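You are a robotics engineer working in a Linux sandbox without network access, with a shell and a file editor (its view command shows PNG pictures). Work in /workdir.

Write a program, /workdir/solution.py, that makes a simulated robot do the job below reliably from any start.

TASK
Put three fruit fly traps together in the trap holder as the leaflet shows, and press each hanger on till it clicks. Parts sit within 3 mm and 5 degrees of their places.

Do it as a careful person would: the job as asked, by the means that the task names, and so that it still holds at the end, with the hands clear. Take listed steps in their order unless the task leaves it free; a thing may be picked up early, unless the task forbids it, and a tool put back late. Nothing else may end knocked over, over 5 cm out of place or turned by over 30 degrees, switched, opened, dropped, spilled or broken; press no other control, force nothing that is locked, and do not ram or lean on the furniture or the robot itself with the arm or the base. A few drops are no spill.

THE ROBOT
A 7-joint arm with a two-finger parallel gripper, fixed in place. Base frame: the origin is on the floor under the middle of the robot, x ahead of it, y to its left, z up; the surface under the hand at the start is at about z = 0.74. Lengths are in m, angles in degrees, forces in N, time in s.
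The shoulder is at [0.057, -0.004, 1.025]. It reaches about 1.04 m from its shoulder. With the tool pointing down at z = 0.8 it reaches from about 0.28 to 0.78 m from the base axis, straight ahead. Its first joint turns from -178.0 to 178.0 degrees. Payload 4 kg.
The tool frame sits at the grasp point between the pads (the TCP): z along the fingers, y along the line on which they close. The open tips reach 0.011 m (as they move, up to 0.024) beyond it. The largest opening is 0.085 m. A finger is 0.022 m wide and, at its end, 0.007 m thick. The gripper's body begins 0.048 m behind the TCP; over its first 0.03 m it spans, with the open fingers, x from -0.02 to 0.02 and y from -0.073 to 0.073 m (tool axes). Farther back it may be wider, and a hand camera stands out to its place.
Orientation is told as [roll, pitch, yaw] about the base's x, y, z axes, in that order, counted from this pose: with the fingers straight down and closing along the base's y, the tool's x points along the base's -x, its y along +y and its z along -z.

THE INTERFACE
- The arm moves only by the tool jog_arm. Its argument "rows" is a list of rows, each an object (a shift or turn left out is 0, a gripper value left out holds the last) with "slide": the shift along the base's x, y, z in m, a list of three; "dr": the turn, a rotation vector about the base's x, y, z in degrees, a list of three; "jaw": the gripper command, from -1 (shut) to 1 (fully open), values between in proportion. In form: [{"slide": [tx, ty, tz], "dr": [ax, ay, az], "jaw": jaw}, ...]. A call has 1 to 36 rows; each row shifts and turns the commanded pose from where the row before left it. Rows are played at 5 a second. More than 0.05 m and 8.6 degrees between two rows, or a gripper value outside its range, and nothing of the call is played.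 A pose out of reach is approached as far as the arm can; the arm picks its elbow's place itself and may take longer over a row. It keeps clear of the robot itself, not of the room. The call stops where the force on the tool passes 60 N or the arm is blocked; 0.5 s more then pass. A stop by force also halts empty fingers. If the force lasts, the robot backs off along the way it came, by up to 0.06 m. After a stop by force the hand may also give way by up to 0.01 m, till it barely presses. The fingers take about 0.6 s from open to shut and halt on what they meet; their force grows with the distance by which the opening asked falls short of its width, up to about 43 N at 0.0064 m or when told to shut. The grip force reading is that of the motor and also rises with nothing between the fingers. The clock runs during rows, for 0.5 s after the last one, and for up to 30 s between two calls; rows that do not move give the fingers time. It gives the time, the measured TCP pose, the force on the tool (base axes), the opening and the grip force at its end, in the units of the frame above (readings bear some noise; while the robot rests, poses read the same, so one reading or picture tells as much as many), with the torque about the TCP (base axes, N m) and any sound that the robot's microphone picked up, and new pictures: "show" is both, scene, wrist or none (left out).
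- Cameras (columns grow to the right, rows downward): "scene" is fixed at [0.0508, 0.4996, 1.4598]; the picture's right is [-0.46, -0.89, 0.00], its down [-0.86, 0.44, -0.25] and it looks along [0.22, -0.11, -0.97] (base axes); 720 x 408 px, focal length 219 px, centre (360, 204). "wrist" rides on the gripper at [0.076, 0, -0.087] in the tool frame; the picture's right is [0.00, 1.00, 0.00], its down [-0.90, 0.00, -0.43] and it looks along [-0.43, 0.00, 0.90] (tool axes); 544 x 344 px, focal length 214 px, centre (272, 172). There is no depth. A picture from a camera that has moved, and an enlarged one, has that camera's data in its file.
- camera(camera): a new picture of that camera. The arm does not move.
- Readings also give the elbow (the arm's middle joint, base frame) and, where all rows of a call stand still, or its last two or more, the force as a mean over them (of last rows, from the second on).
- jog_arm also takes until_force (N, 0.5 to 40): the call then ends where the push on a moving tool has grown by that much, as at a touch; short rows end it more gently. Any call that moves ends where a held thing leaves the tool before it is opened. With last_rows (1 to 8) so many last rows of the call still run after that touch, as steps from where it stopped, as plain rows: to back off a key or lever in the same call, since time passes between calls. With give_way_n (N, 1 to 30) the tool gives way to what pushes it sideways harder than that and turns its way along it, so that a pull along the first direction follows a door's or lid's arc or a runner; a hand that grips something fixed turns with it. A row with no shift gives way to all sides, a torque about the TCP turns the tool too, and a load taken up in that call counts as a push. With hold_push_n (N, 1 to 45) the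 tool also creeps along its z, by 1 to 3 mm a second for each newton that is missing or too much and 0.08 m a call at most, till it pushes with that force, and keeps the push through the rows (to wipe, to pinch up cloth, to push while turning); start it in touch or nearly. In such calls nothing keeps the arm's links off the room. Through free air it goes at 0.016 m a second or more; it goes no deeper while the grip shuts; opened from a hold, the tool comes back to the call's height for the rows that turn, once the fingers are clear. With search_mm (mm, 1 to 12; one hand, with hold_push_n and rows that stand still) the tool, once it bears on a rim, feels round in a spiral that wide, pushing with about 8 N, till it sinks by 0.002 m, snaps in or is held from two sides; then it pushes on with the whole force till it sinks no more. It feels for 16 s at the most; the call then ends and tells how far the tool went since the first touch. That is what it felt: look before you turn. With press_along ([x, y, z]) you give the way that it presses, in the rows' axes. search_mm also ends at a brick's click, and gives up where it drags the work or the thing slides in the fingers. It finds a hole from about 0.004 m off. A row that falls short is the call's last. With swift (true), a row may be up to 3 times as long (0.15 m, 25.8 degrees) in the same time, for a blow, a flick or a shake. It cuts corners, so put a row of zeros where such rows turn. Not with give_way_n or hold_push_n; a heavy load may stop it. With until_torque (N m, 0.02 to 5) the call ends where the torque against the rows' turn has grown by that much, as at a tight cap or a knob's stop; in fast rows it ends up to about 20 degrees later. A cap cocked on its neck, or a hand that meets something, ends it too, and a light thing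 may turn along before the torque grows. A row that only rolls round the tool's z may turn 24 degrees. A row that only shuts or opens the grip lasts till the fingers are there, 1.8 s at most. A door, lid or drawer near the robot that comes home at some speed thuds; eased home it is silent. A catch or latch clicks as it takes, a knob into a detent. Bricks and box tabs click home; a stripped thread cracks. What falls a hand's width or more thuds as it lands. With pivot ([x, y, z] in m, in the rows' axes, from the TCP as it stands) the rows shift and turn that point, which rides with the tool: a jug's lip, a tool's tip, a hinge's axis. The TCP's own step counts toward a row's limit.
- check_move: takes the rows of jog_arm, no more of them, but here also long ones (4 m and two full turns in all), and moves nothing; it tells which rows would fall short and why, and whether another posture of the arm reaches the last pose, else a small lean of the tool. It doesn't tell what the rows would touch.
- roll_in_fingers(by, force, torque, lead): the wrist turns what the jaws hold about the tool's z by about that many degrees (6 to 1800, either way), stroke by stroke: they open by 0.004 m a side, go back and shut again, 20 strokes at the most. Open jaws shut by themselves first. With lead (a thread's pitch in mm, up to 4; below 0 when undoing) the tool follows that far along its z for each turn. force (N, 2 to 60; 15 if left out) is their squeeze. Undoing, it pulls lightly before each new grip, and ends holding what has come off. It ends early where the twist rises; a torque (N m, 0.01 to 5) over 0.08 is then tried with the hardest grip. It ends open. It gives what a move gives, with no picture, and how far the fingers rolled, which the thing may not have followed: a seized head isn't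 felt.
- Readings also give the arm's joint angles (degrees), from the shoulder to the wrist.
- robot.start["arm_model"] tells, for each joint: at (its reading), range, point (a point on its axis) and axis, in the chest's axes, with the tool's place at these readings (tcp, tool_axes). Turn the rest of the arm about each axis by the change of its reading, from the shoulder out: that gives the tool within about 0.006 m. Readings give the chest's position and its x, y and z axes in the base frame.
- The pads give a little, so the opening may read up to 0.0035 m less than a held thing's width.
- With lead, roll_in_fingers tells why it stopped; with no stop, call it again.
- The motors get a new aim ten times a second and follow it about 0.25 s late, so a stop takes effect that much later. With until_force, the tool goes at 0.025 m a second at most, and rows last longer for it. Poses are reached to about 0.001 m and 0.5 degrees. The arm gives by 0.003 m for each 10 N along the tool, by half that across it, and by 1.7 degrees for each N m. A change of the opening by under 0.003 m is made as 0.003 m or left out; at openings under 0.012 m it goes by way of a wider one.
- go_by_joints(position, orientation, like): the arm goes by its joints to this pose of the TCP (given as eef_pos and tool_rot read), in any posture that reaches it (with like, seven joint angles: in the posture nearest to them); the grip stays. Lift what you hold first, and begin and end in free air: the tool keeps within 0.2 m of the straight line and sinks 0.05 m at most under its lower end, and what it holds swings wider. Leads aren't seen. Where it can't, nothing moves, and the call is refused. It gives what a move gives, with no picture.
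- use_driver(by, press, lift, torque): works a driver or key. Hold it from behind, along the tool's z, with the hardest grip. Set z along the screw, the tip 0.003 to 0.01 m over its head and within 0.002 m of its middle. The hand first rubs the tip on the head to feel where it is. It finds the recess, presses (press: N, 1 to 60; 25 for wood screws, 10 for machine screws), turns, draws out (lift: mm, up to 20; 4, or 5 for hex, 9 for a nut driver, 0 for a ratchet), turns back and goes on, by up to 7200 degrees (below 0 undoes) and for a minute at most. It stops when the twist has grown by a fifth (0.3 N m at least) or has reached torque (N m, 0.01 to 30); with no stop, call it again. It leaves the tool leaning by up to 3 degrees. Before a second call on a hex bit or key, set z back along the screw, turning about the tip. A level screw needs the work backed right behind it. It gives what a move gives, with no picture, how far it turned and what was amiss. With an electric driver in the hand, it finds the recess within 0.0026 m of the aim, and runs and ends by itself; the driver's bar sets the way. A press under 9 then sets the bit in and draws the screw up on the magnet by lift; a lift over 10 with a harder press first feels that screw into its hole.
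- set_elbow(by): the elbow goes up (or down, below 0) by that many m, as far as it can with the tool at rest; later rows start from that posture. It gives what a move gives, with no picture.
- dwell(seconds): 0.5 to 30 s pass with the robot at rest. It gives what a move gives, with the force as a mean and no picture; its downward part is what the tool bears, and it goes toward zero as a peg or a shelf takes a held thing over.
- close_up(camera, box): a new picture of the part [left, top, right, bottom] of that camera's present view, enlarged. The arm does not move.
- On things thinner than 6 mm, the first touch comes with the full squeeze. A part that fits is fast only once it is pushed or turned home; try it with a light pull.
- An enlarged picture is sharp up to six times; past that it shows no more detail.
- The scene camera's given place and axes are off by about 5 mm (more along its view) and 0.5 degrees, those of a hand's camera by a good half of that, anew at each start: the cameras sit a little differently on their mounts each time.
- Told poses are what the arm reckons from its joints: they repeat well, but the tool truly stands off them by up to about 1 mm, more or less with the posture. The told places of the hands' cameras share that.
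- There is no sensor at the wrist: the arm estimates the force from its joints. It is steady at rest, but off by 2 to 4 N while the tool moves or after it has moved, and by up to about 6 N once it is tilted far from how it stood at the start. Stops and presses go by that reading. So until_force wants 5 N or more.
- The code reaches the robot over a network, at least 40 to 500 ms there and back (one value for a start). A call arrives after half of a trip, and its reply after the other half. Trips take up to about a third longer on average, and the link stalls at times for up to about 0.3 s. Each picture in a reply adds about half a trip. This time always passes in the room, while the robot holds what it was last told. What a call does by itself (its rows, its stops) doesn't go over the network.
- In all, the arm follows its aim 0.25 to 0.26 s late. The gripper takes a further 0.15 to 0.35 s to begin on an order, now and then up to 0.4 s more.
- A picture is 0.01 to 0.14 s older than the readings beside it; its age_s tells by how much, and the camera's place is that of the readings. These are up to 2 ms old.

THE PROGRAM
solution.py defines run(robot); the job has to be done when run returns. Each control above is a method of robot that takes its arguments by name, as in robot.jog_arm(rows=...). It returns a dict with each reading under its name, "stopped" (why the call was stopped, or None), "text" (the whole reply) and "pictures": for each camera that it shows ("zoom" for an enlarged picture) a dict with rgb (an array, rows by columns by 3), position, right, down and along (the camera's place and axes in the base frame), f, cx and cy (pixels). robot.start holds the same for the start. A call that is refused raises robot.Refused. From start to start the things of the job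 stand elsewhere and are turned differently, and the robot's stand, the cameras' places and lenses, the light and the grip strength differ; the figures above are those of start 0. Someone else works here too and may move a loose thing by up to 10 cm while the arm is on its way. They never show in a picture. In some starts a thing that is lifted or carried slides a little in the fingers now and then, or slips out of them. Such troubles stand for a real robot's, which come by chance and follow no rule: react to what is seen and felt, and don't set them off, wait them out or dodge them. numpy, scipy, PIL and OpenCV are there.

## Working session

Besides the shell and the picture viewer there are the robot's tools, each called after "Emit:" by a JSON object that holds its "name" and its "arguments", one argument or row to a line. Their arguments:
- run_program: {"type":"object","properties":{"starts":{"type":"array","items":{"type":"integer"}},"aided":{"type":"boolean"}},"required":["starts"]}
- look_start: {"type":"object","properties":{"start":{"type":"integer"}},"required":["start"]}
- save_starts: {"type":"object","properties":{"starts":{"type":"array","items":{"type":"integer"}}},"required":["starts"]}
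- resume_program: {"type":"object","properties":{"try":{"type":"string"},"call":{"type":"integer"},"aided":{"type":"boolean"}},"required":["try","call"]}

Start 0 reads:
time_s: 0.0
eef_pos: [0.4563, 0.0578, 1.0778]
tool_rot: [0.1, -0.1, 0.0]
force: [0.0, 0.0, 0.0]
moment: [0.0, 0.0, 0.0]
opening: 0.0852
grip_force: 0.1
joint angles: [-34.9, 22.6, -63.0, 85.2, 20.1, 84.4, 151.8]
elbow: [0.1831, -0.0968, 1.415]
chest position: [-0.0001, 0.0001, 1.0247]
chest axes: [[1.0, 0.0004, 0.0], [-0.0004, 1.0, 0.0], [0.0, 0.0, 1.0]]
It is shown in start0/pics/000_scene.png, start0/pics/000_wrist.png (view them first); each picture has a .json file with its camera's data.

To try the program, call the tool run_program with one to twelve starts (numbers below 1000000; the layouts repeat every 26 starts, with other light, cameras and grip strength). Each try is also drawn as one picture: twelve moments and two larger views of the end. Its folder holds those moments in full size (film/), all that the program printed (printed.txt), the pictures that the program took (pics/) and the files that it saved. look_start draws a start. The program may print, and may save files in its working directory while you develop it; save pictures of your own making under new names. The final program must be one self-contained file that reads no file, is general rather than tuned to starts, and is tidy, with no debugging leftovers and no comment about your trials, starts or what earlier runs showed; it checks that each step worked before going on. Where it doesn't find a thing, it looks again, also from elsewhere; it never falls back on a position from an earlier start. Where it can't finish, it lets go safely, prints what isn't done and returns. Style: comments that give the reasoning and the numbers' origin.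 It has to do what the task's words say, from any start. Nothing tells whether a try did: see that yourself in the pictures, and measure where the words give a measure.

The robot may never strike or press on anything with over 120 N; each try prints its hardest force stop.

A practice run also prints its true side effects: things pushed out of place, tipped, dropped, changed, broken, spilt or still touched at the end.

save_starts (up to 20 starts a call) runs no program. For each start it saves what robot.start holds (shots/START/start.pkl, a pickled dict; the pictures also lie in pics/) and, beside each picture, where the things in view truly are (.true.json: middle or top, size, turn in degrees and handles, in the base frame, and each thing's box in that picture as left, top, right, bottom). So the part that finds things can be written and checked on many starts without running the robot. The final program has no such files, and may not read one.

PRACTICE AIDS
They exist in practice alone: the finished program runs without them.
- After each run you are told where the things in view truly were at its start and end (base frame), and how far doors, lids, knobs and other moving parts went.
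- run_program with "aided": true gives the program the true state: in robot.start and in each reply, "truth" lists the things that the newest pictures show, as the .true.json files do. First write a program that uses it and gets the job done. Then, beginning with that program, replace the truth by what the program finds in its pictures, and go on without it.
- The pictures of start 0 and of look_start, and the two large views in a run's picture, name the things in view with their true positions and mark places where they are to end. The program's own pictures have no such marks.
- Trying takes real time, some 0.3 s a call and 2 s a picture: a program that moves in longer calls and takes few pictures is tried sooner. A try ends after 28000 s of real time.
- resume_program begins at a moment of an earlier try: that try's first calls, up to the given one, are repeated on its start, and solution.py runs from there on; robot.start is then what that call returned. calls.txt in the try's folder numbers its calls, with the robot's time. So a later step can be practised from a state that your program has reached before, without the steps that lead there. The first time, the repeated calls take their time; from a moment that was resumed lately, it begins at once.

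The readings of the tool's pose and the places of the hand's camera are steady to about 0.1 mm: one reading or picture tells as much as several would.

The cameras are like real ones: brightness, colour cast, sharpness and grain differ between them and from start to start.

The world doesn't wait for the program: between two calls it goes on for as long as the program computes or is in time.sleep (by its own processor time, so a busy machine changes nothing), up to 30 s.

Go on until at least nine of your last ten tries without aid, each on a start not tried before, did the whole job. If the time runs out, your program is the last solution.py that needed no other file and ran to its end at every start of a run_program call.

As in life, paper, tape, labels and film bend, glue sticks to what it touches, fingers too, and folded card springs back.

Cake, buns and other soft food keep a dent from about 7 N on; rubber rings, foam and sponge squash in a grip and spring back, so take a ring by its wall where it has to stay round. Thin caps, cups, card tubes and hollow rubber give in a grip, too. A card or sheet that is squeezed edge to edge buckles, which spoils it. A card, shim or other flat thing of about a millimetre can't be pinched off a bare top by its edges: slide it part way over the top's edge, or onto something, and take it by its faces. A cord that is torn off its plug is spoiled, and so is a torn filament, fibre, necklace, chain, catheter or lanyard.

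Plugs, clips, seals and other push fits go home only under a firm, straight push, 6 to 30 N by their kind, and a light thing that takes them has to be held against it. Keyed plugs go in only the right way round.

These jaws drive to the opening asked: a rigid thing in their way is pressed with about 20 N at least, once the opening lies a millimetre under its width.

```bash
cd /workdir; ls -laR . | head -50; cat start0/pics/*.json; nproc; free -g
```

```text
.:
total 16
drwxr-xr-x  4 agent agent 4096 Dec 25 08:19 .
drwxr-xr-x 22 root  root  4096 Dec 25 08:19 ..
drwxr-xr-x  2 agent agent 4096 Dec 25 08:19 pics
drwxr-xr-x  3 agent agent 4096 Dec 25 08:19 start0

./pics:
total 8
drwxr-xr-x 2 agent agent 4096 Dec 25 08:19 .
drwxr-xr-x 4 agent agent 4096 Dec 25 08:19 ..

./start0:
total 12
drwxr-xr-x 3 agent agent 4096 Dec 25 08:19 .
drwxr-xr-x 4 agent agent 4096 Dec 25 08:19 ..
drwxr-xr-x 2 agent agent 4096 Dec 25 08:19 pics

./start0/pics:
total 732
drwxr-xr-x 2 agent agent   4096 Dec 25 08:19 .
drwxr-xr-x 3 agent agent   4096 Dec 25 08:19 ..
-rw-r--r-- 1 agent agent    198 Jan  1  1970 000_scene.json
-rw-r--r-- 1 agent agent 438627 Jan  1  1970 000_scene.png
-rw-r--r-- 1 agent agent    193 Jan  1  1970 000_wrist.json
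-rw-r--r-- 1 agent agent 287018 Jan  1  1970 000_wrist.png
{"position": [0.0508, 0.4996, 1.4598], "right": [-0.4555, -0.8902, 0.0], "down": [-0.8624, 0.4413, -0.2481], "along": [0.2208, -0.113, -0.9687], "f": 218.8, "cx": 360.0, "cy": 204.0, "age_s": 0.024}{"position": [0.3798, 0.0578, 1.1645], "right": [-0.0022, 1.0, 0.0018], "down": [0.9019, 0.0012, 0.432], "along": [0.432, 0.0025, -0.9019], "f": 213.5, "cx": 272.0, "cy": 172.0, "age_s": 0.029}2
               total        used        free      shared  buff/cache   available
Mem:               3           0           3           0           0           3
Swap:              0           0           0
```

View /workdir/start0/pics/000_scene.png

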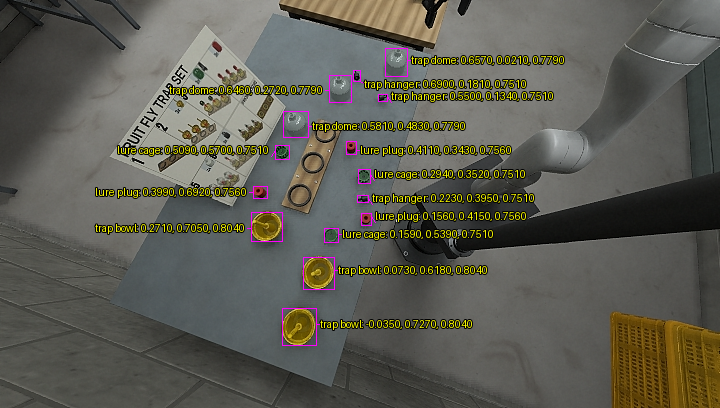

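View /workdir/start0/pics/000_wrist.png

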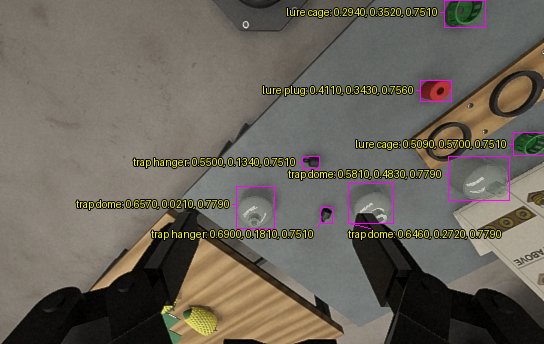

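Emit:
{"name": "save_starts", "arguments": {
  "starts": [0,1,2,3,4,5,6,7,8,9,10,11,12]
}}

```text
shots/0: start.pkl, pics/000_scene.true.json, pics/000_wrist.true.json
shots/1: start.pkl, pics/000_scene.true.json, pics/000_wrist.true.json
shots/2: start.pkl, pics/000_scene.true.json, pics/000_wrist.true.json
shots/3: start.pkl, pics/000_scene.true.json, pics/000_wrist.true.json
shots/4: start.pkl, pics/000_scene.true.json, pics/000_wrist.true.json
shots/5: start.pkl, pics/000_scene.true.json, pics/000_wrist.true.json
shots/6: start.pkl, pics/000_scene.true.json, pics/000_wrist.true.json
shots/7: start.pkl, pics/000_scene.true.json, pics/000_wrist.true.json
shots/8: start.pkl, pics/000_scene.true.json, pics/000_wrist.true.json
shots/9: start.pkl, pics/000_scene.true.json, pics/000_wrist.true.json
shots/10: start.pkl, pics/000_scene.true.json, pics/000_wrist.true.json
shots/11: start.pkl, pics/000_scene.true.json, pics/000_wrist.true.json
shots/12: start.pkl, pics/000_scene.true.json, pics/000_wrist.true.json
```

Emit:
{"name": "look_start", "arguments": {
  "start": 1
}}

```text
time_s: 0.0
eef_pos: [0.0253, 0.4593, 0.9857]
tool_rot: [0.0, 0.0, 0.1]
force: [0.0, 0.0, 0.0]
moment: [0.0, 0.0, 0.0]
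opening: 0.0852
grip_force: 0.1
joint angles: [93.2, 23.6, -1.4, 88.0, 0.6, 68.5, 85.4]
elbow: [0.0559, 0.1681, 1.4112]
chest position: [0.0001, -0.0001, 1.0248]
chest axes: [[1.0, 0.0004, 0.0], [-0.0004, 1.0, 0.0], [0.0, 0.0, 1.0]]
pictures: runs/002_start1/pics/000_scene.png, runs/002_start1/pics/000_wrist.png
```

```bash
cd /workdir; cat shots/0/pics/000_scene.true.json | python3 -m json.tool --compact | head -c 7000; echo; python3 -c "
import pickle
s=pickle.load(open('shots/0/start.pkl','rb'))
for k,v in s.items():
    if k!='pictures': print(k,':',v)
print({k:(v if k!='rgb' else v.shape) for k,v in s['pictures']['scene'].items()})
"; ls shots/0/pics; python3 -V; pip list 2>/dev/null
```

```text
{"time_s":0.0,"things":[{"name":"trap bowl","centre":[0.271,0.705,0.804],"size":[0.091,0.091,0.129],"yaw":143.0,"tilt":0,"foot_top_z":[0.74,0.869],"box":[251,212,282,241]},{"name":"lure cage","centre":[0.509,0.57,0.751],"size":[0.042,0.042,0.023],"yaw":173.0,"tilt":0,"foot_top_z":[0.74,0.763],"box":[275,145,289,159]},{"name":"lure plug","centre":[0.156,0.415,0.756],"size":[0.033,0.033,0.032],"yaw":-20.0,"tilt":0,"foot_top_z":[0.74,0.772],"box":[361,213,371,225]},{"name":"trap dome","centre":[0.581,0.483,0.779],"size":[0.082,0.082,0.079],"yaw":172.0,"tilt":0,"foot_top_z":[0.74,0.819],"box":[283,111,308,137]},{"name":"trap bowl","centre":[-0.035,0.727,0.804],"size":[0.091,0.091,0.129],"yaw":52.0,"tilt":0,"foot_top_z":[0.74,0.869],"box":[282,308,316,345]},{"name":"lure cage","centre":[0.294,0.352,0.751],"size":[0.042,0.042,0.023],"yaw":175.0,"tilt":0,"foot_top_z":[0.74,0.763],"box":[358,169,370,183]},{"name":"lure plug","centre":[0.399,0.692,0.756],"size":[0.033,0.033,0.032],"yaw":-20.0,"tilt":0,"foot_top_z":[0.74,0.772],"box":[253,186,267,198]},{"name":"trap dome","centre":[0.657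,0.021,0.779],"size":[0.082,0.082,0.079],"yaw":99.0,"tilt":0,"foot_top_z":[0.74,0.819],"box":[385,48,407,76]},{"name":"trap bowl","centre":[0.073,0.618,0.804],"size":[0.091,0.091,0.129],"yaw":-150.0,"tilt":0,"foot_top_z":[0.74,0.869],"box":[303,257,334,289]},{"name":"lure cage","centre":[0.159,0.539,0.751],"size":[0.042,0.042,0.023],"yaw":103.0,"tilt":0,"foot_top_z":[0.74,0.763],"box":[324,228,338,242]},{"name":"lure plug","centre":[0.411,0.343,0.756],"size":[0.033,0.033,0.032],"yaw":-92.0,"tilt":0,"foot_top_z":[0.74,0.772],"box":[346,141,356,154]},{"name":"trap dome","centre":[0.646,0.272,0.779],"size":[0.082,0.082,0.079],"yaw":-178.0,"tilt":0,"foot_top_z":[0.74,0.819],"box":[329,75,351,102]},{"name":"trap hanger","centre":[0.55,0.134,0.751],"size":[0.023,0.023,0.035],"yaw":-97.0,"tilt":90,"foot_top_z":[0.74,0.763],"box":[378,94,387,101]},{"name":"trap hanger","centre":[0.223,0.395,0.751],"size":[0.023,0.023,0.035],"yaw":77.0,"tilt":90,"foot_top_z":[0.74,0.763],"box":[357,195,368,202]},{"name":"trap hanger","centre":[0.69,0.181,0.751],"size":[0.023,0.023,0.035],"yaw":-16.0,"tilt":90,"foot_top_z":[0.74,0.763],"box":[353,70,360,81]}]}

stopped : None
text : time_s: 0.0
eef_pos: [0.4563, 0.0578, 1.0778]
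tool_rot: [0.1, -0.1, 0.0]
force: [0.0, 0.0, 0.0]
moment: [0.0, 0.0, 0.0]
opening: 0.0852
grip_force: 0.1
joint angles: [-34.9, 22.6, -63.0, 85.2, 20.1, 84.4, 151.8]
elbow: [0.1831, -0.0968, 1.415]
chest position: [-0.0001, 0.0001, 1.0247]
chest axes: [[1.0, 0.0004, 0.0], [-0.0004, 1.0, 0.0], [0.0, 0.0, 1.0]]
time_s : 0.0
eef_pos : [0.4563, 0.0578, 1.0778]
tool_rot : [0.1, -0.1, 0.0]
force : [0.0, 0.0, 0.0]
moment : [0.0, 0.0, 0.0]
opening : 0.0852
grip_force : 0.1
joint angles : [-34.9, 22.6, -63.0, 85.2, 20.1, 84.4, 151.8]
elbow : [0.1831, -0.0968, 1.415]
chest position : [-0.0001, 0.0001, 1.0247]
chest axes : [[1.0, 0.0004, 0.0], [-0.0004, 1.0, 0.0], [0.0, 0.0, 1.0]]
arm_model : {'at': [-34.91, 22.58, -63.04, 85.19, 20.08, 84.37, 151.76], 'range': [[-175.0, 175.0], [-126.0, 126.0], [-175.0, 175.0], [2.0, 145.0], [-175.0, 175.0], [-117.0, 117.0], [-175.0, 175.0]], 'point': [[0.06, 0.0, -0.1284], [0.0569, -0.0044, 0.0], [0.1195, -0.0559, 0.1943], [0.1831, -0.0967, 0.3907], [0.3632, 0.0069, 0.3728], [0.456, 0.057, 0.3627], [0.4562, 0.0574, 0.1952]], 'axis': [[0.0, 0.0, 1.0], [0.5722, 0.8201, 0.0], [-0.3149, 0.2197, -0.9233], [-0.4155, 0.8427, 0.3423], [-0.8767, -0.4713, 0.0961], [-0.4735, 0.8808, 0.0006], [-0.0015, -0.0014, 1.0]], 'slides': [False, False, False, False, False, False, False], 'tcp': [0.4564, 0.0576, 0.0532], 'tool_axes': [[-1.0, -0.0004, -0.0015], [-0.0004, 1.0, 0.0014], [0.0015, 0.0014, -1.0]]}
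{'position': array([0.0508, 0.4996, 1.4598]), 'right': array([-0.4555, -0.8902,  0.    ]), 'down': array([-0.8624,  0.4413, -0.2481]), 'along': array([ 0.2208, -0.113 , -0.9687]), 'f': 218.8, 'cx': 360.0, 'cy': 204.0, 'age_s': 0.024, 'rgb': (408, 720, 3)}
000_scene.json
000_scene.png
000_scene.true.json
000_wrist.json
000_wrist.png
000_wrist.true.json
Python 3.13.15
```

View /workdir/runs/002_start1/pics/000_scene.png

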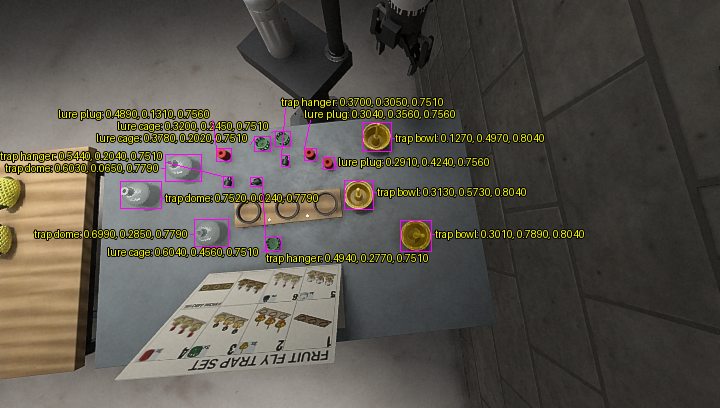

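View /workdir/runs/002_start1/pics/000_wrist.png

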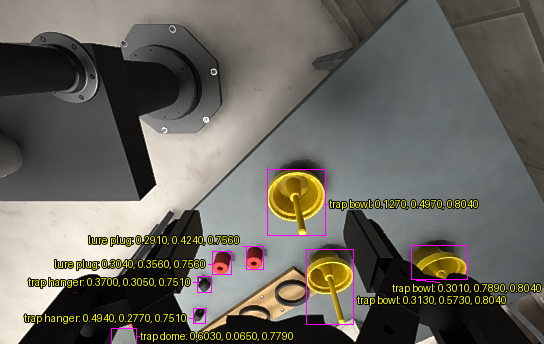

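```bash
cd /workdir; cat > solution.py <<'EOF'
import numpy as np
from PIL import Image
def run(robot):
    r=robot.close_up(camera='scene', box=[110,250,350,390])
    print(r['text']); print({k:(v if k!='rgb' else v.shape) for k,v in r['pictures']['zoom'].items()})
    r=robot.close_up(camera='scene', box=[150,260,260,360])
    r=robot.close_up(camera='scene', box=[240,260,350,360])
    r=robot.close_up(camera='scene', box=[200,120,400,260])
    r=robot.close_up(camera='wrist', box=[240,150,380,330])
    r=robot.close_up(camera='wrist', box=[180,235,280,335])
    print(robot.start.keys())
    print(robot.start.get('truth'))
EOF
python3 - <<'EOF'
from PIL import Image
import pickle
W=Image.new('RGB',(720*2,408*3))
for i in range(6):
    s=pickle.load(open(f'/workdir/shots/{i+2}/start.pkl','rb'))
    W.paste(Image.fromarray(s['pictures']['scene']['rgb']),(720*(i%2),408*(i//2)))
W.save('/workdir/m1.png')
EOF
```

```text
(no output)
```

Emit:
{"name": "run_program", "arguments": {
  "starts": [1],
  "aided": true
}}

```text
start 1: the program ran to its end; ended at 4 s after 6 calls; force stops 0; side effects: none; picture: runs/003_start1/film.png
truly, at the start (base frame, m): trap bowl middle [0.301, 0.789, 0.804], turned 61.0 degrees; lure cage middle [0.378, 0.202, 0.751], turned 149.0 degrees; lure plug middle [0.291, 0.424, 0.756], turned -44.0 degrees; trap dome middle [0.699, 0.285, 0.779], turned -76.0 degrees; trap bowl middle [0.313, 0.573, 0.804], turned 175.0 degrees; lure cage middle [0.32, 0.245, 0.751], turned -135.0 degrees; lure plug middle [0.304, 0.356, 0.756], turned 15.0 degrees; trap dome middle [0.752, 0.024, 0.779], turned -14.0 degrees; trap bowl middle [0.127, 0.497, 0.804], turned -111.0 degrees; lure cage middle [0.604, 0.456, 0.751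], turned -93.0 degrees; lure plug middle [0.489, 0.131, 0.756], turned -127.0 degrees; trap dome middle [0.603, 0.065, 0.779], turned 52.0 degrees; trap hanger middle [0.494, 0.277, 0.751], turned -28.0 degrees; trap hanger middle [0.544, 0.204, 0.751], turned -153.0 degrees; trap hanger middle [0.37, 0.305, 0.751], turned -153.0 degrees
truly, at the end (base frame, m): trap bowl middle [0.301, 0.789, 0.804], turned 61.0 degrees; lure cage middle [0.378, 0.202, 0.751], turned 149.0 degrees; lure plug middle [0.291, 0.424, 0.756], turned -44.0 degrees; trap dome middle [0.699, 0.285, 0.779], turned -76.0 degrees; trap bowl middle [0.313, 0.573, 0.804], turned 175.0 degrees; lure cage middle [0.32, 0.245, 0.751], turned -135.0 degrees; lure plug middle [0.304, 0.356, 0.756], turned 15.0 degrees; trap dome middle [0.752, 0.024, 0.779], turned -14.0 degrees; trap bowl middle [0.127, 0.497, 0.804], turned -111.0 degrees; lure cage middle [0.604, 0.456, 0.751], turned -93.0 degrees; lure plug middle [0.489, 0.131, 0.756], turned -127.0 degrees; trap dome middle [0.603, 0.065, 0.779], turned 52.0 degrees; trap hanger middle [0.494, 0.277, 0.751], turned -28.0 degrees; trap hanger middle [0.544, 0.204, 0.751], turned -153.0 degrees; trap hanger middle [0.37, 0.305, 0.751], turned -153.0 degrees
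0.    ]), 'down': array([ 0.7703,  0.6228, -0.1371]), 'along': array([-0.1066, -0.0862, -0.9906]), 'f': 637.5, 'cx': 738.9, 'cy': -134.1, 'age_s': 0.087, 'rgb': (408, 720, 3)}
dict_keys(['stopped', 'text', 'time_s', 'eef_pos', 'tool_rot', 'force', 'moment', 'opening', 'grip_force', 'joint angles', 'elbow', 'chest position', 'chest axes', 'truth', 'pictures', 'arm_model'])
[{'name': 'trap bowl', 'centre': [0.301, 0.789, 0.804], 'size': [0.091, 0.091, 0.129], 'yaw': 61.0, 'tilt': 0, 'foot_top_z': [0.74, 0.869]}, {'name': 'lure cage', 'centre': [0.378, 0.202, 0.751], 'size': [0.042, 0.042, 0.023], 'yaw': 149.0, 'tilt': 0, 'foot_top_z': [0.74, 0.763]}, {'name': 'lure plug', 'centre': [0.291, 0.424, 0.756], 'size': [0.033, 0.033, 0.032], 'yaw': -44.0, 'tilt': 0, 'foot_top_z': [0.74, 0.772]}, {'name': 'trap dome', 'centre': [0.699, 0.285, 0.779], 'size': [0.082, 0.082, 0.079], 'yaw': -76.0, 'tilt': 0, 'foot_top_z': [0.74, 0.819]}, {'name': 'trap bowl', 'centre': [0.313, 0.573, 0.804], 'size': [0.091, 0.091, 0.129], 'yaw': 175.0, 'tilt': 0, 'foot_top_z': [0.74, 0.869]}, {'name': 'lure cage', 'centre': [0.32, 0.245, 0.751], 'size': [0.042, 0.042, 0.023], 'yaw': -135.0, 'tilt': 0, 'foot_top_z': [0.74, 0.763]}, {'name': 'lure plug', 'centre': [0.304, 0.356, 0.756], 'size': [0.033, 0.033, 0.032], 'yaw': 15.0, 'tilt': 0, 'foot_top_z': [0.74, 0.772]}, {'name': 'trap dome', 'centre': [0.752, 0.024, 0.779], 'size': [0.082, 0.082, 0.079], 'yaw': -14.0, 'tilt': 0, 'foot_top_z': [0.74, 0.819]}, {'name': 'trap bowl', 'centre': [0.127, 0.497, 0.804], 'size': [0.091, 0.091, 0.129], 'yaw': -111.0, 'tilt': 0, 'foot_top_z': [0.74, 0.869]}, {'name': 'lure cage', 'centre': [0.604, 0.456, 0.751], 'size': [0.042, 0.042, 0.023], 'yaw': -93.0, 'tilt': 0, 'foot_top_z': [0.74, 0.763]}, {'name': 'lure plug',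 'centre': [0.489, 0.131, 0.756], 'size': [0.033, 0.033, 0.032], 'yaw': -127.0, 'tilt': 0, 'foot_top_z': [0.74, 0.772]}, {'name': 'trap dome', 'centre': [0.603, 0.065, 0.779], 'size': [0.082, 0.082, 0.079], 'yaw': 52.0, 'tilt': 0, 'foot_top_z': [0.74, 0.819]}, {'name': 'trap hanger', 'centre': [0.494, 0.277, 0.751], 'size': [0.023, 0.023, 0.035], 'yaw': -28.0, 'tilt': 90, 'foot_top_z': [0.74, 0.763]}, {'name': 'trap hanger', 'centre': [0.544, 0.204, 0.751], 'size': [0.023, 0.023, 0.035], 'yaw': -153.0, 'tilt': 90, 'foot_top_z': [0.74, 0.763]}, {'name': 'trap hanger', 'centre': [0.37, 0.305, 0.751], 'size': [0.023, 0.023, 0.035], 'yaw': -153.0, 'tilt': 90, 'foot_top_z': [0.74, 0.763]}]
```

View /workdir/m1.png

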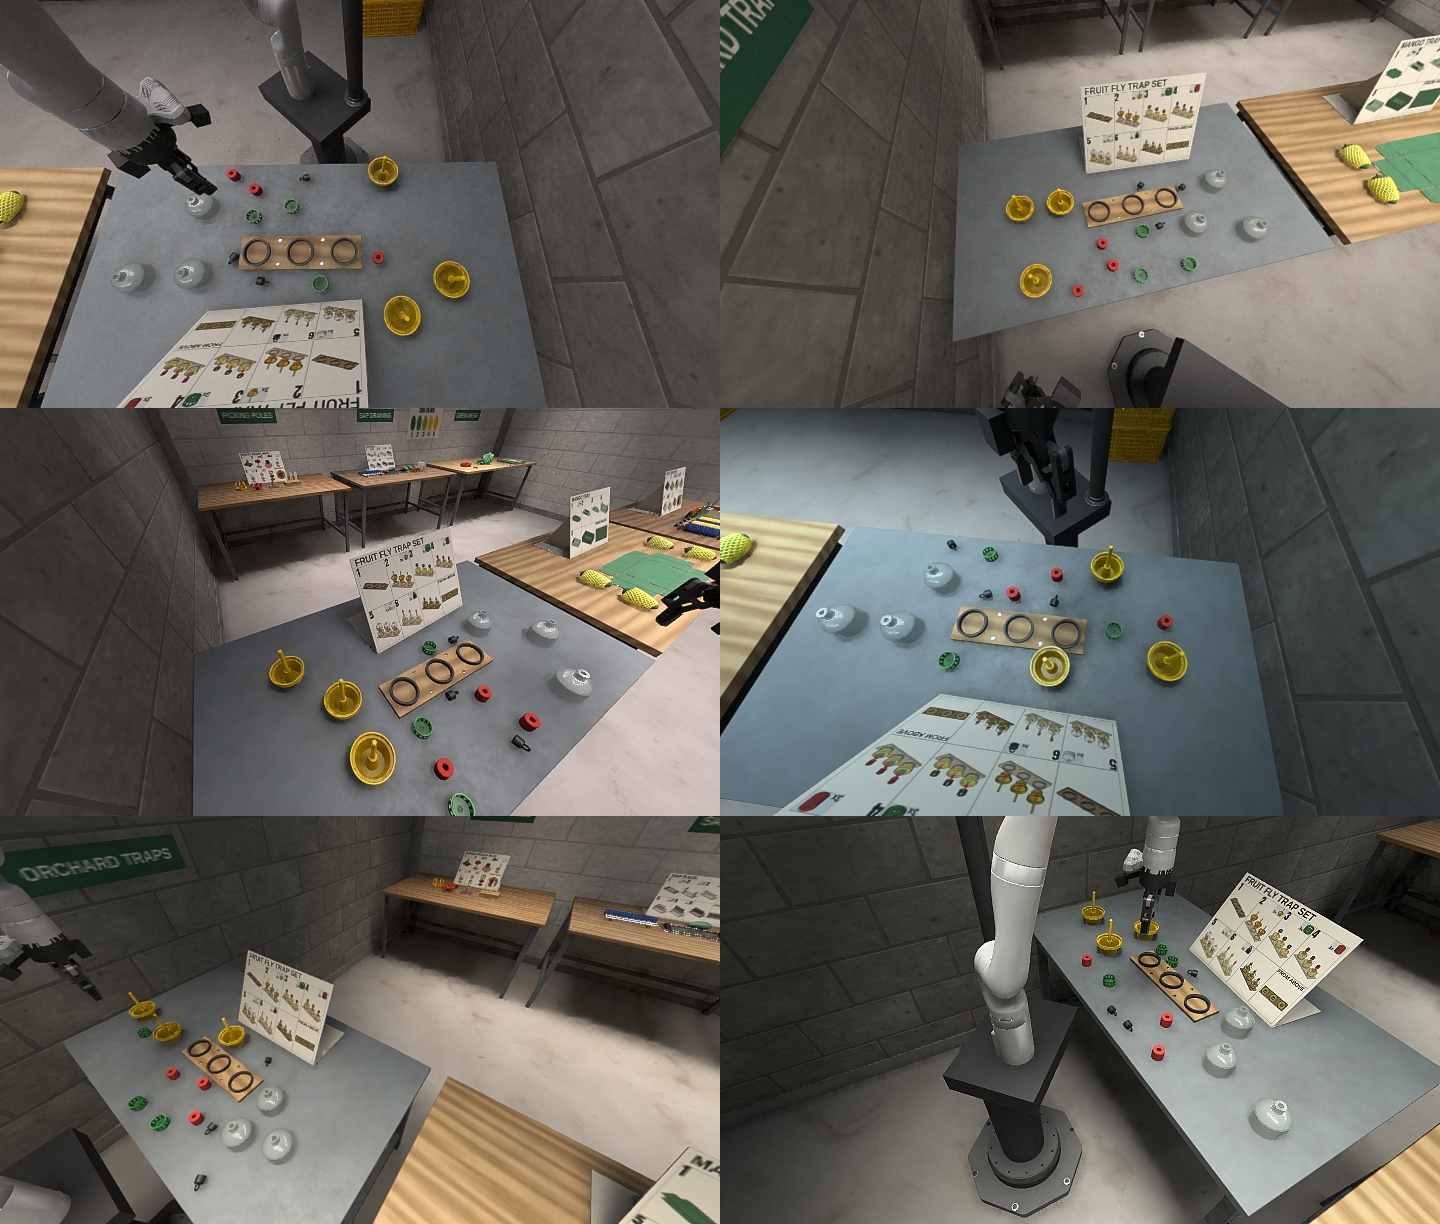

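```bash
cd /workdir; ls -R runs/003_start1; cat runs/003_start1/calls.txt; head -30 runs/003_start1/printed.txt | cut -c1-600
```

```text
runs/003_start1:
calls.txt
film
film.png
pics
printed.txt
solution.py

runs/003_start1/film:
00_0s.png
01_0s.png
02_0s.png
03_0s.png
04_0s.png
05_0s.png
06_4s.png
07_4s.png
08_4s.png
09_4s.png
10_4s.png
11_4s.png

runs/003_start1/pics:
000_scene.json
000_scene.png
000_wrist.json
000_wrist.png
001_zoom.json
001_zoom.png
002_zoom.json
002_zoom.png
003_zoom.json
003_zoom.png
004_zoom.json
004_zoom.png
005_zoom.json
005_zoom.png
006_zoom.json
006_zoom.png
1 0.2 s close_up
2 0.9 s close_up
3 1.6 s close_up
4 2.2 s close_up
5 2.9 s close_up
6 3.6 s close_up
2.91 times; it has an f, cx and cy of its own
{'position': array([0.3997, 0.6497, 1.4598]), 'right': array([-0.6287,  0.7776,  0.    ]), 'down': array([ 0.7703,  0.6228, -0.1371]), 'along': array([-0.1066, -0.0862, -0.9906]), 'f': 637.5, 'cx': 738.9, 'cy': -134.1, 'age_s': 0.087, 'rgb': (408, 720, 3)}
dict_keys(['stopped', 'text', 'time_s', 'eef_pos', 'tool_rot', 'force', 'moment', 'opening', 'grip_force', 'joint angles', 'elbow', 'chest position', 'chest axes', 'truth', 'pictures', 'arm_model'])
[{'name': 'trap bowl', 'centre': [0.301, 0.789, 0.804], 'size': [0.091, 0.091, 0.129], 'yaw': 61.0, 'tilt': 0, 'foot_top_z': [0.74, 0.869]}, {'name': 'lure cage', 'centre': [0.378, 0.202, 0.751], 'size': [0.042, 0.042, 0.023], 'yaw': 149.0, 'tilt': 0, 'foot_top_z': [0.74, 0.763]}, {'name': 'lure plug', 'centre': [0.291, 0.424, 0.756], 'size': [0.033, 0.033, 0.032], 'yaw': -44.0, 'tilt': 0, 'foot_top_z': [0.74, 0.772]}, {'name': 'trap dome', 'centre': [0.699, 0.285, 0.779], 'size': [0.082, 0.082, 0.079], 'yaw': -76.0, 'tilt': 0, 'foot_top_z': [0.74, 0.819]}, {'name': 'trap bowl', 'centre': [0.3
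```

View /workdir/runs/003_start1/film.png

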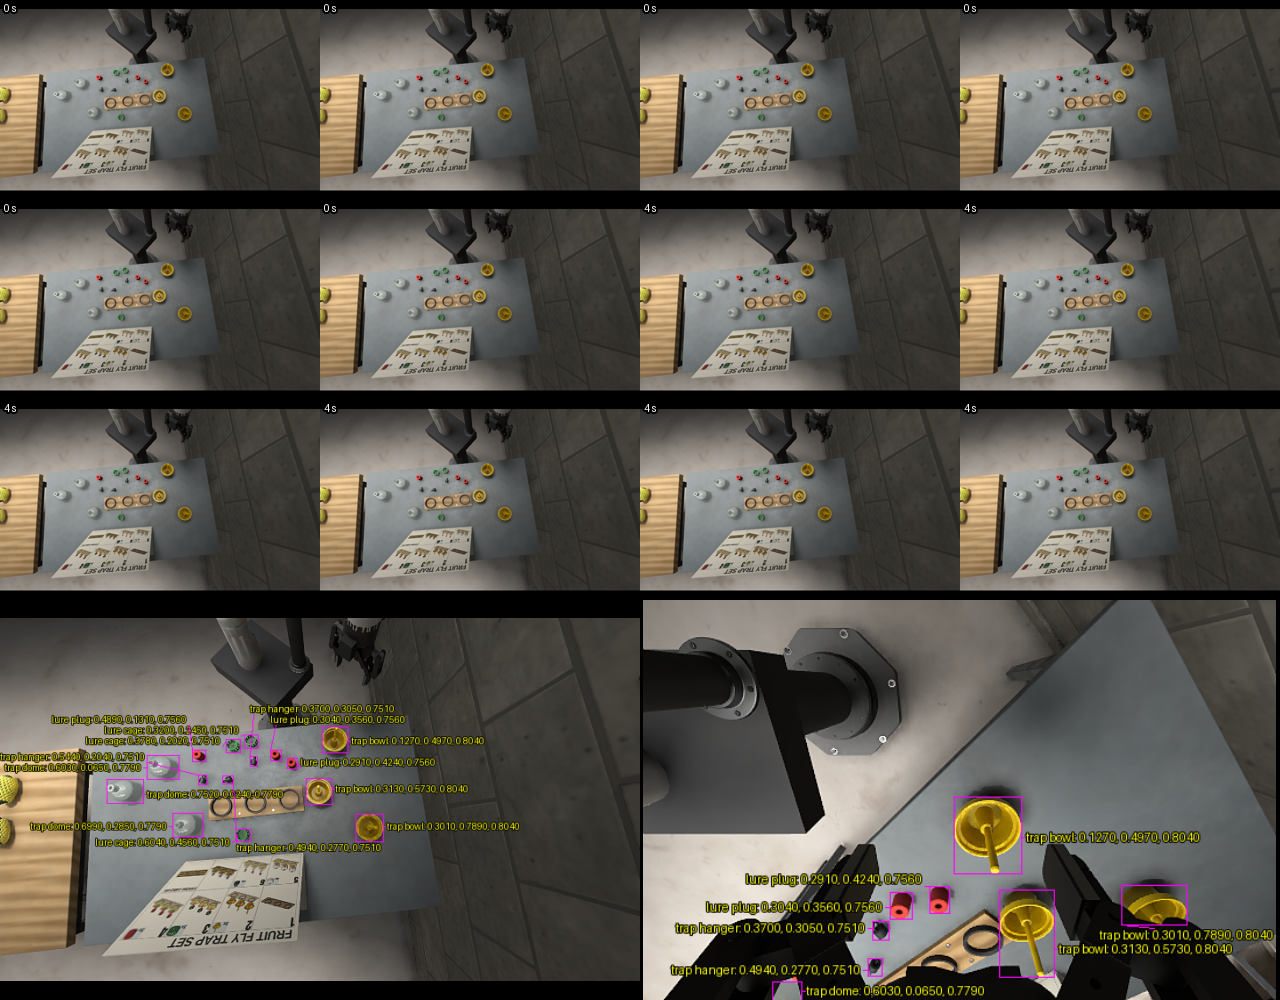

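```bash
cd /workdir; cat > mont.py <<'EOF'
import sys
from PIL import Image, ImageDraw
def mont(files,out,cols=2,rot=0,scale=1.0,label=True):
    ims=[Image.open(f).convert('RGB') for f in files]
    if rot: ims=[i.rotate(rot,expand=True) for i in ims]
    if scale!=1: ims=[i.resize((int(i.width*scale),int(i.height*scale)),Image.LANCZOS) for i in ims]
    w=max(i.width for i in ims);h=max(i.height for i in ims)
    rows=(len(ims)+cols-1)//cols
    W=Image.new('RGB',(w*cols,h*rows))
    for k,i in enumerate(ims):
        if label: ImageDraw.Draw(i).text((3,3),files[k].split('/')[-1],fill=(255,0,255))
        W.paste(i,(w*(k%cols),h*(k//cols)))
    W.save(out)
if __name__=='__main__':
    mont(sys.argv[4:],sys.argv[1],int(sys.argv[2]),scale=float(sys.argv[3]))
EOF
python3 -c "
from mont import mont
mont([f'runs/003_start1/pics/00{i}_zoom.png' for i in range(1,7)],'m1.png',2,rot=180)"
```

```text
(no output)
```

View /workdir/m1.png

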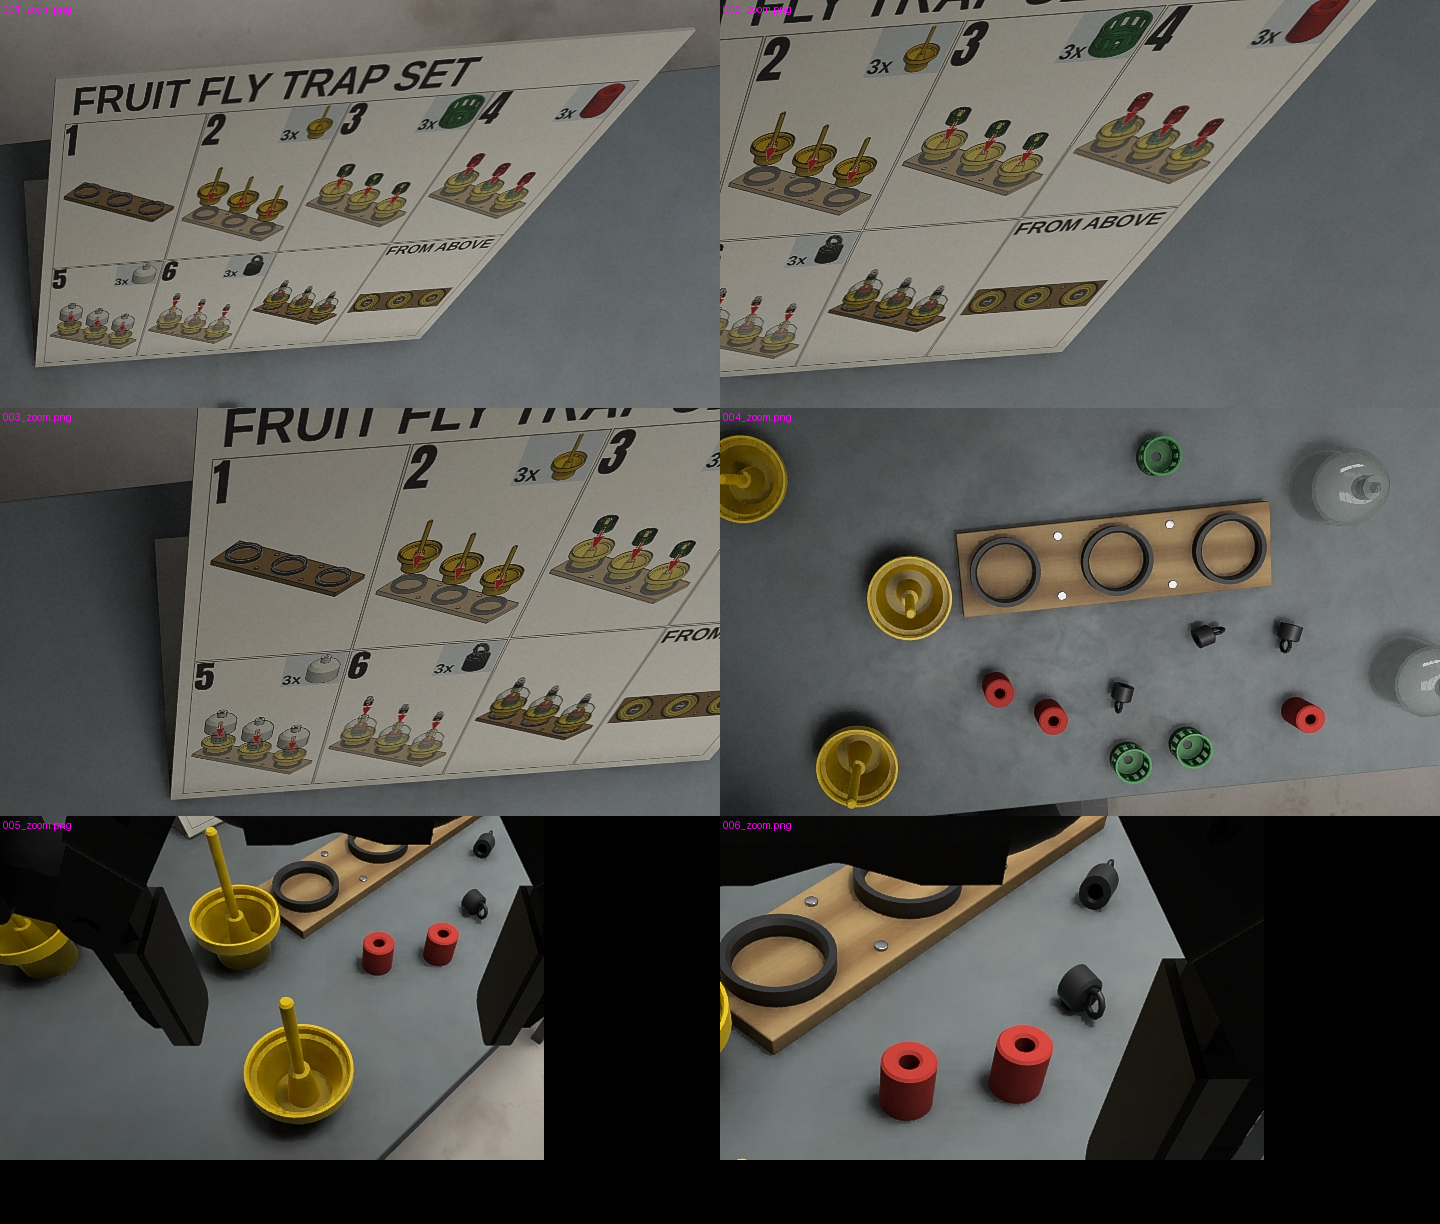

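```bash
cd /workdir; cat > lib0.py <<'EOF'
import numpy as np, math
from scipy.spatial.transform import Rotation as Rot
R0=np.diag([-1.,1.,-1.])
def rpy2R(rpy): return Rot.from_euler('xyz',rpy,degrees=True).as_matrix()@R0
def R2rpy(R): return Rot.from_matrix(R@R0).as_euler('xyz',degrees=True)
def ray(p,u,v):
    d=np.array(p['along'])+np.array(p['right'])*(u-p['cx'])/p['f']+np.array(p['down'])*(v-p['cy'])/p['f']
    return d/np.linalg.norm(d)
def onz(p,u,v,z):
    d=ray(p,u,v);o=np.array(p['position']);return o+d*(z-o[2])/d[2]
def proj(p,X):
    d=np.asarray(X,float)-np.array(p['position']);z=d@np.array(p['along'])
    return np.stack([p['cx']+p['f']*(d@np.array(p['right']))/z,p['cy']+p['f']*(d@np.array(p['down']))/z],-1)
def Rz(a): return Rot.from_euler('z',a,degrees=True).as_matrix()
def Ry(a): return Rot.from_euler('y',a,degrees=True).as_matrix()
def Rx(a): return Rot.from_euler('x',a,degrees=True).as_matrix()
def toolR(yaw,pitch=0):
    # pitch>0: fingers lean forward (away from the camera side)
    return Rz(yaw)@Ry(-pitch)@R0
class Arm:
    def __init__(s,robot):
        s.r=robot;s.last=robot.start;s.p=np.array(s.last['eef_pos']);s.R=rpy2R(s.last['tool_rot']);s.jaw=1
    def jog(s,rows,**k):
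        s.last=s.r.jog_arm(rows=rows,**k);s.p=np.array(s.last['eef_pos']);s.R=rpy2R(s.last['tool_rot']);return s.last
    def go(s,p,R=None,step=0.04,jaw=None,**k):
        if R is None:R=s.R
        d=np.array(p)-s.p;rv=Rot.from_matrix(R@s.R.T).as_rotvec(degrees=True)
        n=max(1,int(np.ceil(max(np.linalg.norm(d)/step,np.linalg.norm(rv)/8))))
        row={'slide':list(map(float,d/n)),'dr':list(map(float,rv/n))}
        if jaw is not None: row['jaw']=jaw
        m=n
        while m>0:
            c=min(m,34);m-=c
            r=s.jog([row]*c+([{}] if m==0 and 'until_force' not in k else []),**k)
            if r['stopped']: print('STOP',r['stopped']);break
        return r
    def cam(s):
        return s.p+s.R@np.array([.076,0,-.087])
    def lookat(s,X,yaw,pitch,dist):
        R=toolR(yaw,pitch);a=R@np.array([-.432,0,.902]);c=np.array(X)-a*dist
        return s.go(c-R@np.array([.076,0,-.087]),R)
EOF
python3 - <<'EOF'
from lib0 import *
import json
p=json.load(open('runs/003_start1/pics/000_scene.json'))
for uv in [(195,279),(341,265),(235,190),(342,183),(342,217),(237,227)]: print(onz(p,*uv,.74))
p=json.load(open('runs/003_start1/pics/004_zoom.json'))
for uv in [(1005-720,571-408),(1117-720,560-408),(1229-720,547-408)]: print(onz(p,720-uv[0],408-uv[1],.765))
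print(p)
EOF
```

```text
[0.83782111 0.33120228 0.74      ]
[0.51356498 0.66362823 0.74      ]
[0.54873437 0.23160648 0.74      ]
[0.3048422  0.49509324 0.74      ]
[0.39313336 0.56814003 0.74      ]
[0.63447472 0.32177196 0.74      ]
[0.39420318 0.50391539 0.765     ]
[0.48079992 0.41619438 0.765     ]
[0.56859894 0.33039218 0.765     ]
{'position': [0.3997, 0.6497, 1.4598], 'right': [-0.6287, 0.7776, 0.0], 'down': [0.7703, 0.6228, -0.1371], 'along': [-0.1066, -0.0862, -0.9906], 'f': 637.5, 'cx': 534.9, 'cy': 244.8, 'age_s': 0.105}
```

```bash
cd /workdir; cp lib0.py solution.py; cat >> solution.py <<'EOF'
def run(robot):
    a=Arm(robot)
    a.go([.2,.4,1.08],toolR(45))
    r=a.lookat([.72,.54,.87],45,38,.33);print(r['text'])
    robot.camera(camera='wrist')
    for b in [[110,40,280,150],[260,40,430,150],[110,130,280,240],[260,130,430,240]]:
        robot.close_up(camera='wrist',box=b)
    r=a.lookat([.78,.44,.80],45,38,.2);print(r['text'])
    robot.camera(camera='wrist')
    robot.close_up(camera='wrist',box=[180,115,364,229])
    r=a.lookat([.68,.54,.80],45,38,.2);print(r['text'])
    robot.camera(camera='wrist')
    robot.close_up(camera='wrist',box=[180,115,364,229])
EOF
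```

```text
(no output)
```

Emit:
{"name": "run_program", "arguments": {
  "starts": [1]
}}

```text
start 1: the program ran to its end; ended at 16 s after 13 calls; force stops 0; side effects: none; picture: runs/004_start1/film.png
truly, at the start (base frame, m): trap bowl middle [0.301, 0.789, 0.804], turned 61.0 degrees; lure cage middle [0.378, 0.202, 0.751], turned 149.0 degrees; lure plug middle [0.291, 0.424, 0.756], turned -44.0 degrees; trap dome middle [0.699, 0.285, 0.779], turned -76.0 degrees; trap bowl middle [0.313, 0.573, 0.804], turned 175.0 degrees; lure cage middle [0.32, 0.245, 0.751], turned -135.0 degrees; lure plug middle [0.304, 0.356, 0.756], turned 15.0 degrees; trap dome middle [0.752, 0.024, 0.779], turned -14.0 degrees; trap bowl middle [0.127, 0.497, 0.804], turned -111.0 degrees; lure cage middle [0.604, 0.456, 0.751], turned -93.0 degrees; lure plug middle [0.489, 0.131, 0.756], turned -127.0 degrees; trap dome middle [0.603, 0.065, 0.779], turned 52.0 degrees; trap hanger middle [0.494, 0.277, 0.751], turned -28.0 degrees; trap hanger middle [0.544, 0.204, 0.751], turned -153.0 degrees; trap hanger middle [0.37, 0.305, 0.751], turned -153.0 degrees
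truly, at the end (base frame, m): trap bowl middle [0.301, 0.789, 0.804], turned 61.0 degrees; lure cage middle [0.378, 0.202, 0.751], turned 149.0 degrees; lure plug middle [0.291, 0.424, 0.756], turned -44.0 degrees; trap dome middle [0.699, 0.285, 0.779], turned -76.0 degrees; trap bowl middle [0.313, 0.573, 0.804], turned 175.0 degrees; lure cage middle [0.32, 0.245, 0.751], turned -135.0 degrees; lure plug middle [0.304, 0.356, 0.756], turned 15.0 degrees; trap dome middle [0.752, 0.024, 0.779], turned -14.0 degrees; trap bowl middle [0.127, 0.497, 0.804], turned -111.0 degrees; lure cage middle [0.604, 0.456, 0.751], turned -93.0 degrees; lure plug middle [0.489, 0.131, 0.756], turned -127.0 degrees; trap hanger middle [0.494, 0.277, 0.751], turned -28.0 degrees; trap hanger middle [0.544, 0.204, 0.751], turned -153.0 degrees; trap hanger middle [0.37, 0.305, 0.751], turned -153.0 degrees; leaflet middle [0.73, 0.581, 0.873], turned -47.0 degrees
time_s: 5.7
eef_pos: [0.5919, 0.4116, 0.9959]
tool_rot: [0.0, -37.9, 44.9]
force: [0.9, 0.5, -1.6]
moment: [-0.12, 0.04, -0.09]
opening: 0.0852
grip_force: 0.0
joint angles: [14.1, 34.0, -33.4, 88.0, 29.5, 26.7, 166.0]
elbow: [0.287, 0.0501, 1.376]
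joints allow a turn about the tool's z of: [360.0, -30.0]
chest position: [0.0001, -0.0001, 1.0248]
chest axes: [[1.0, 0.0, 0.0], [0.0, 1.0, 0.0], [0.0, 0.0, 1.0]]
time_s: 11.3
eef_pos: [0.7332, 0.3935, 0.8663]
tool_rot: [0.0, -37.9, 44.9]
force: [1.5, -0.1, -1.6]
moment: [0.06, 0.27, 0.03]
opening: 0.0852
grip_force: 0.1
joint angles: [5.6, 60.8, -45.0, 69.2, 51.3, 28.8, 166.7]
elbow: [0.4241, 0.029, 1.234]
joints allow a turn about the tool's z of: [360.0, -10.0]
chest position: [0.0001, -0.0001, 1.0248]
chest axes: [[1.0, 0.0, 0.0], [0.0, 1.0, 0.0], [0.0, 0.0, 1.0]]
time_s: 14.8
eef_pos: [0.6334, 0.4942, 0.8674]
tool_rot: [-0.1, -37.9, 45.3]
force: [1.6, -0.5, -1.1]
moment: [0.07, 0.12, 0.07]
opening: 0.0852
grip_force: 0.0
joint angles: [22.6, 53.6, -32.2, 77.4, 55.7, 22.8, 144.3]
elbow: [0.3729, 0.1241, 1.277]
joints allow a turn about the tool's z of: [360.0, -40.0]
chest position: [0.0001, -0.0001, 1.0248]
chest axes: [[1.0, 0.0001, 0.0], [-0.0001, 1.0, 0.0], [0.0, 0.0, 1.0]]
```

```bash
cd /workdir; ls runs/004_start1/pics/*.png; python3 -c "
from mont import mont
import glob
mont(sorted(glob.glob('runs/004_start1/pics/*.png'))[2:],'m1.png',3,rot=180)"
```

```text
runs/004_start1/pics/000_scene.png
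runs/004_start1/pics/000_wrist.png
runs/004_start1/pics/004_wrist.png
runs/004_start1/pics/005_zoom.png
runs/004_start1/pics/006_zoom.png
runs/004_start1/pics/007_zoom.png
runs/004_start1/pics/008_zoom.png
runs/004_start1/pics/011_wrist.png
runs/004_start1/pics/012_zoom.png
runs/004_start1/pics/014_wrist.png
runs/004_start1/pics/015_zoom.png
```

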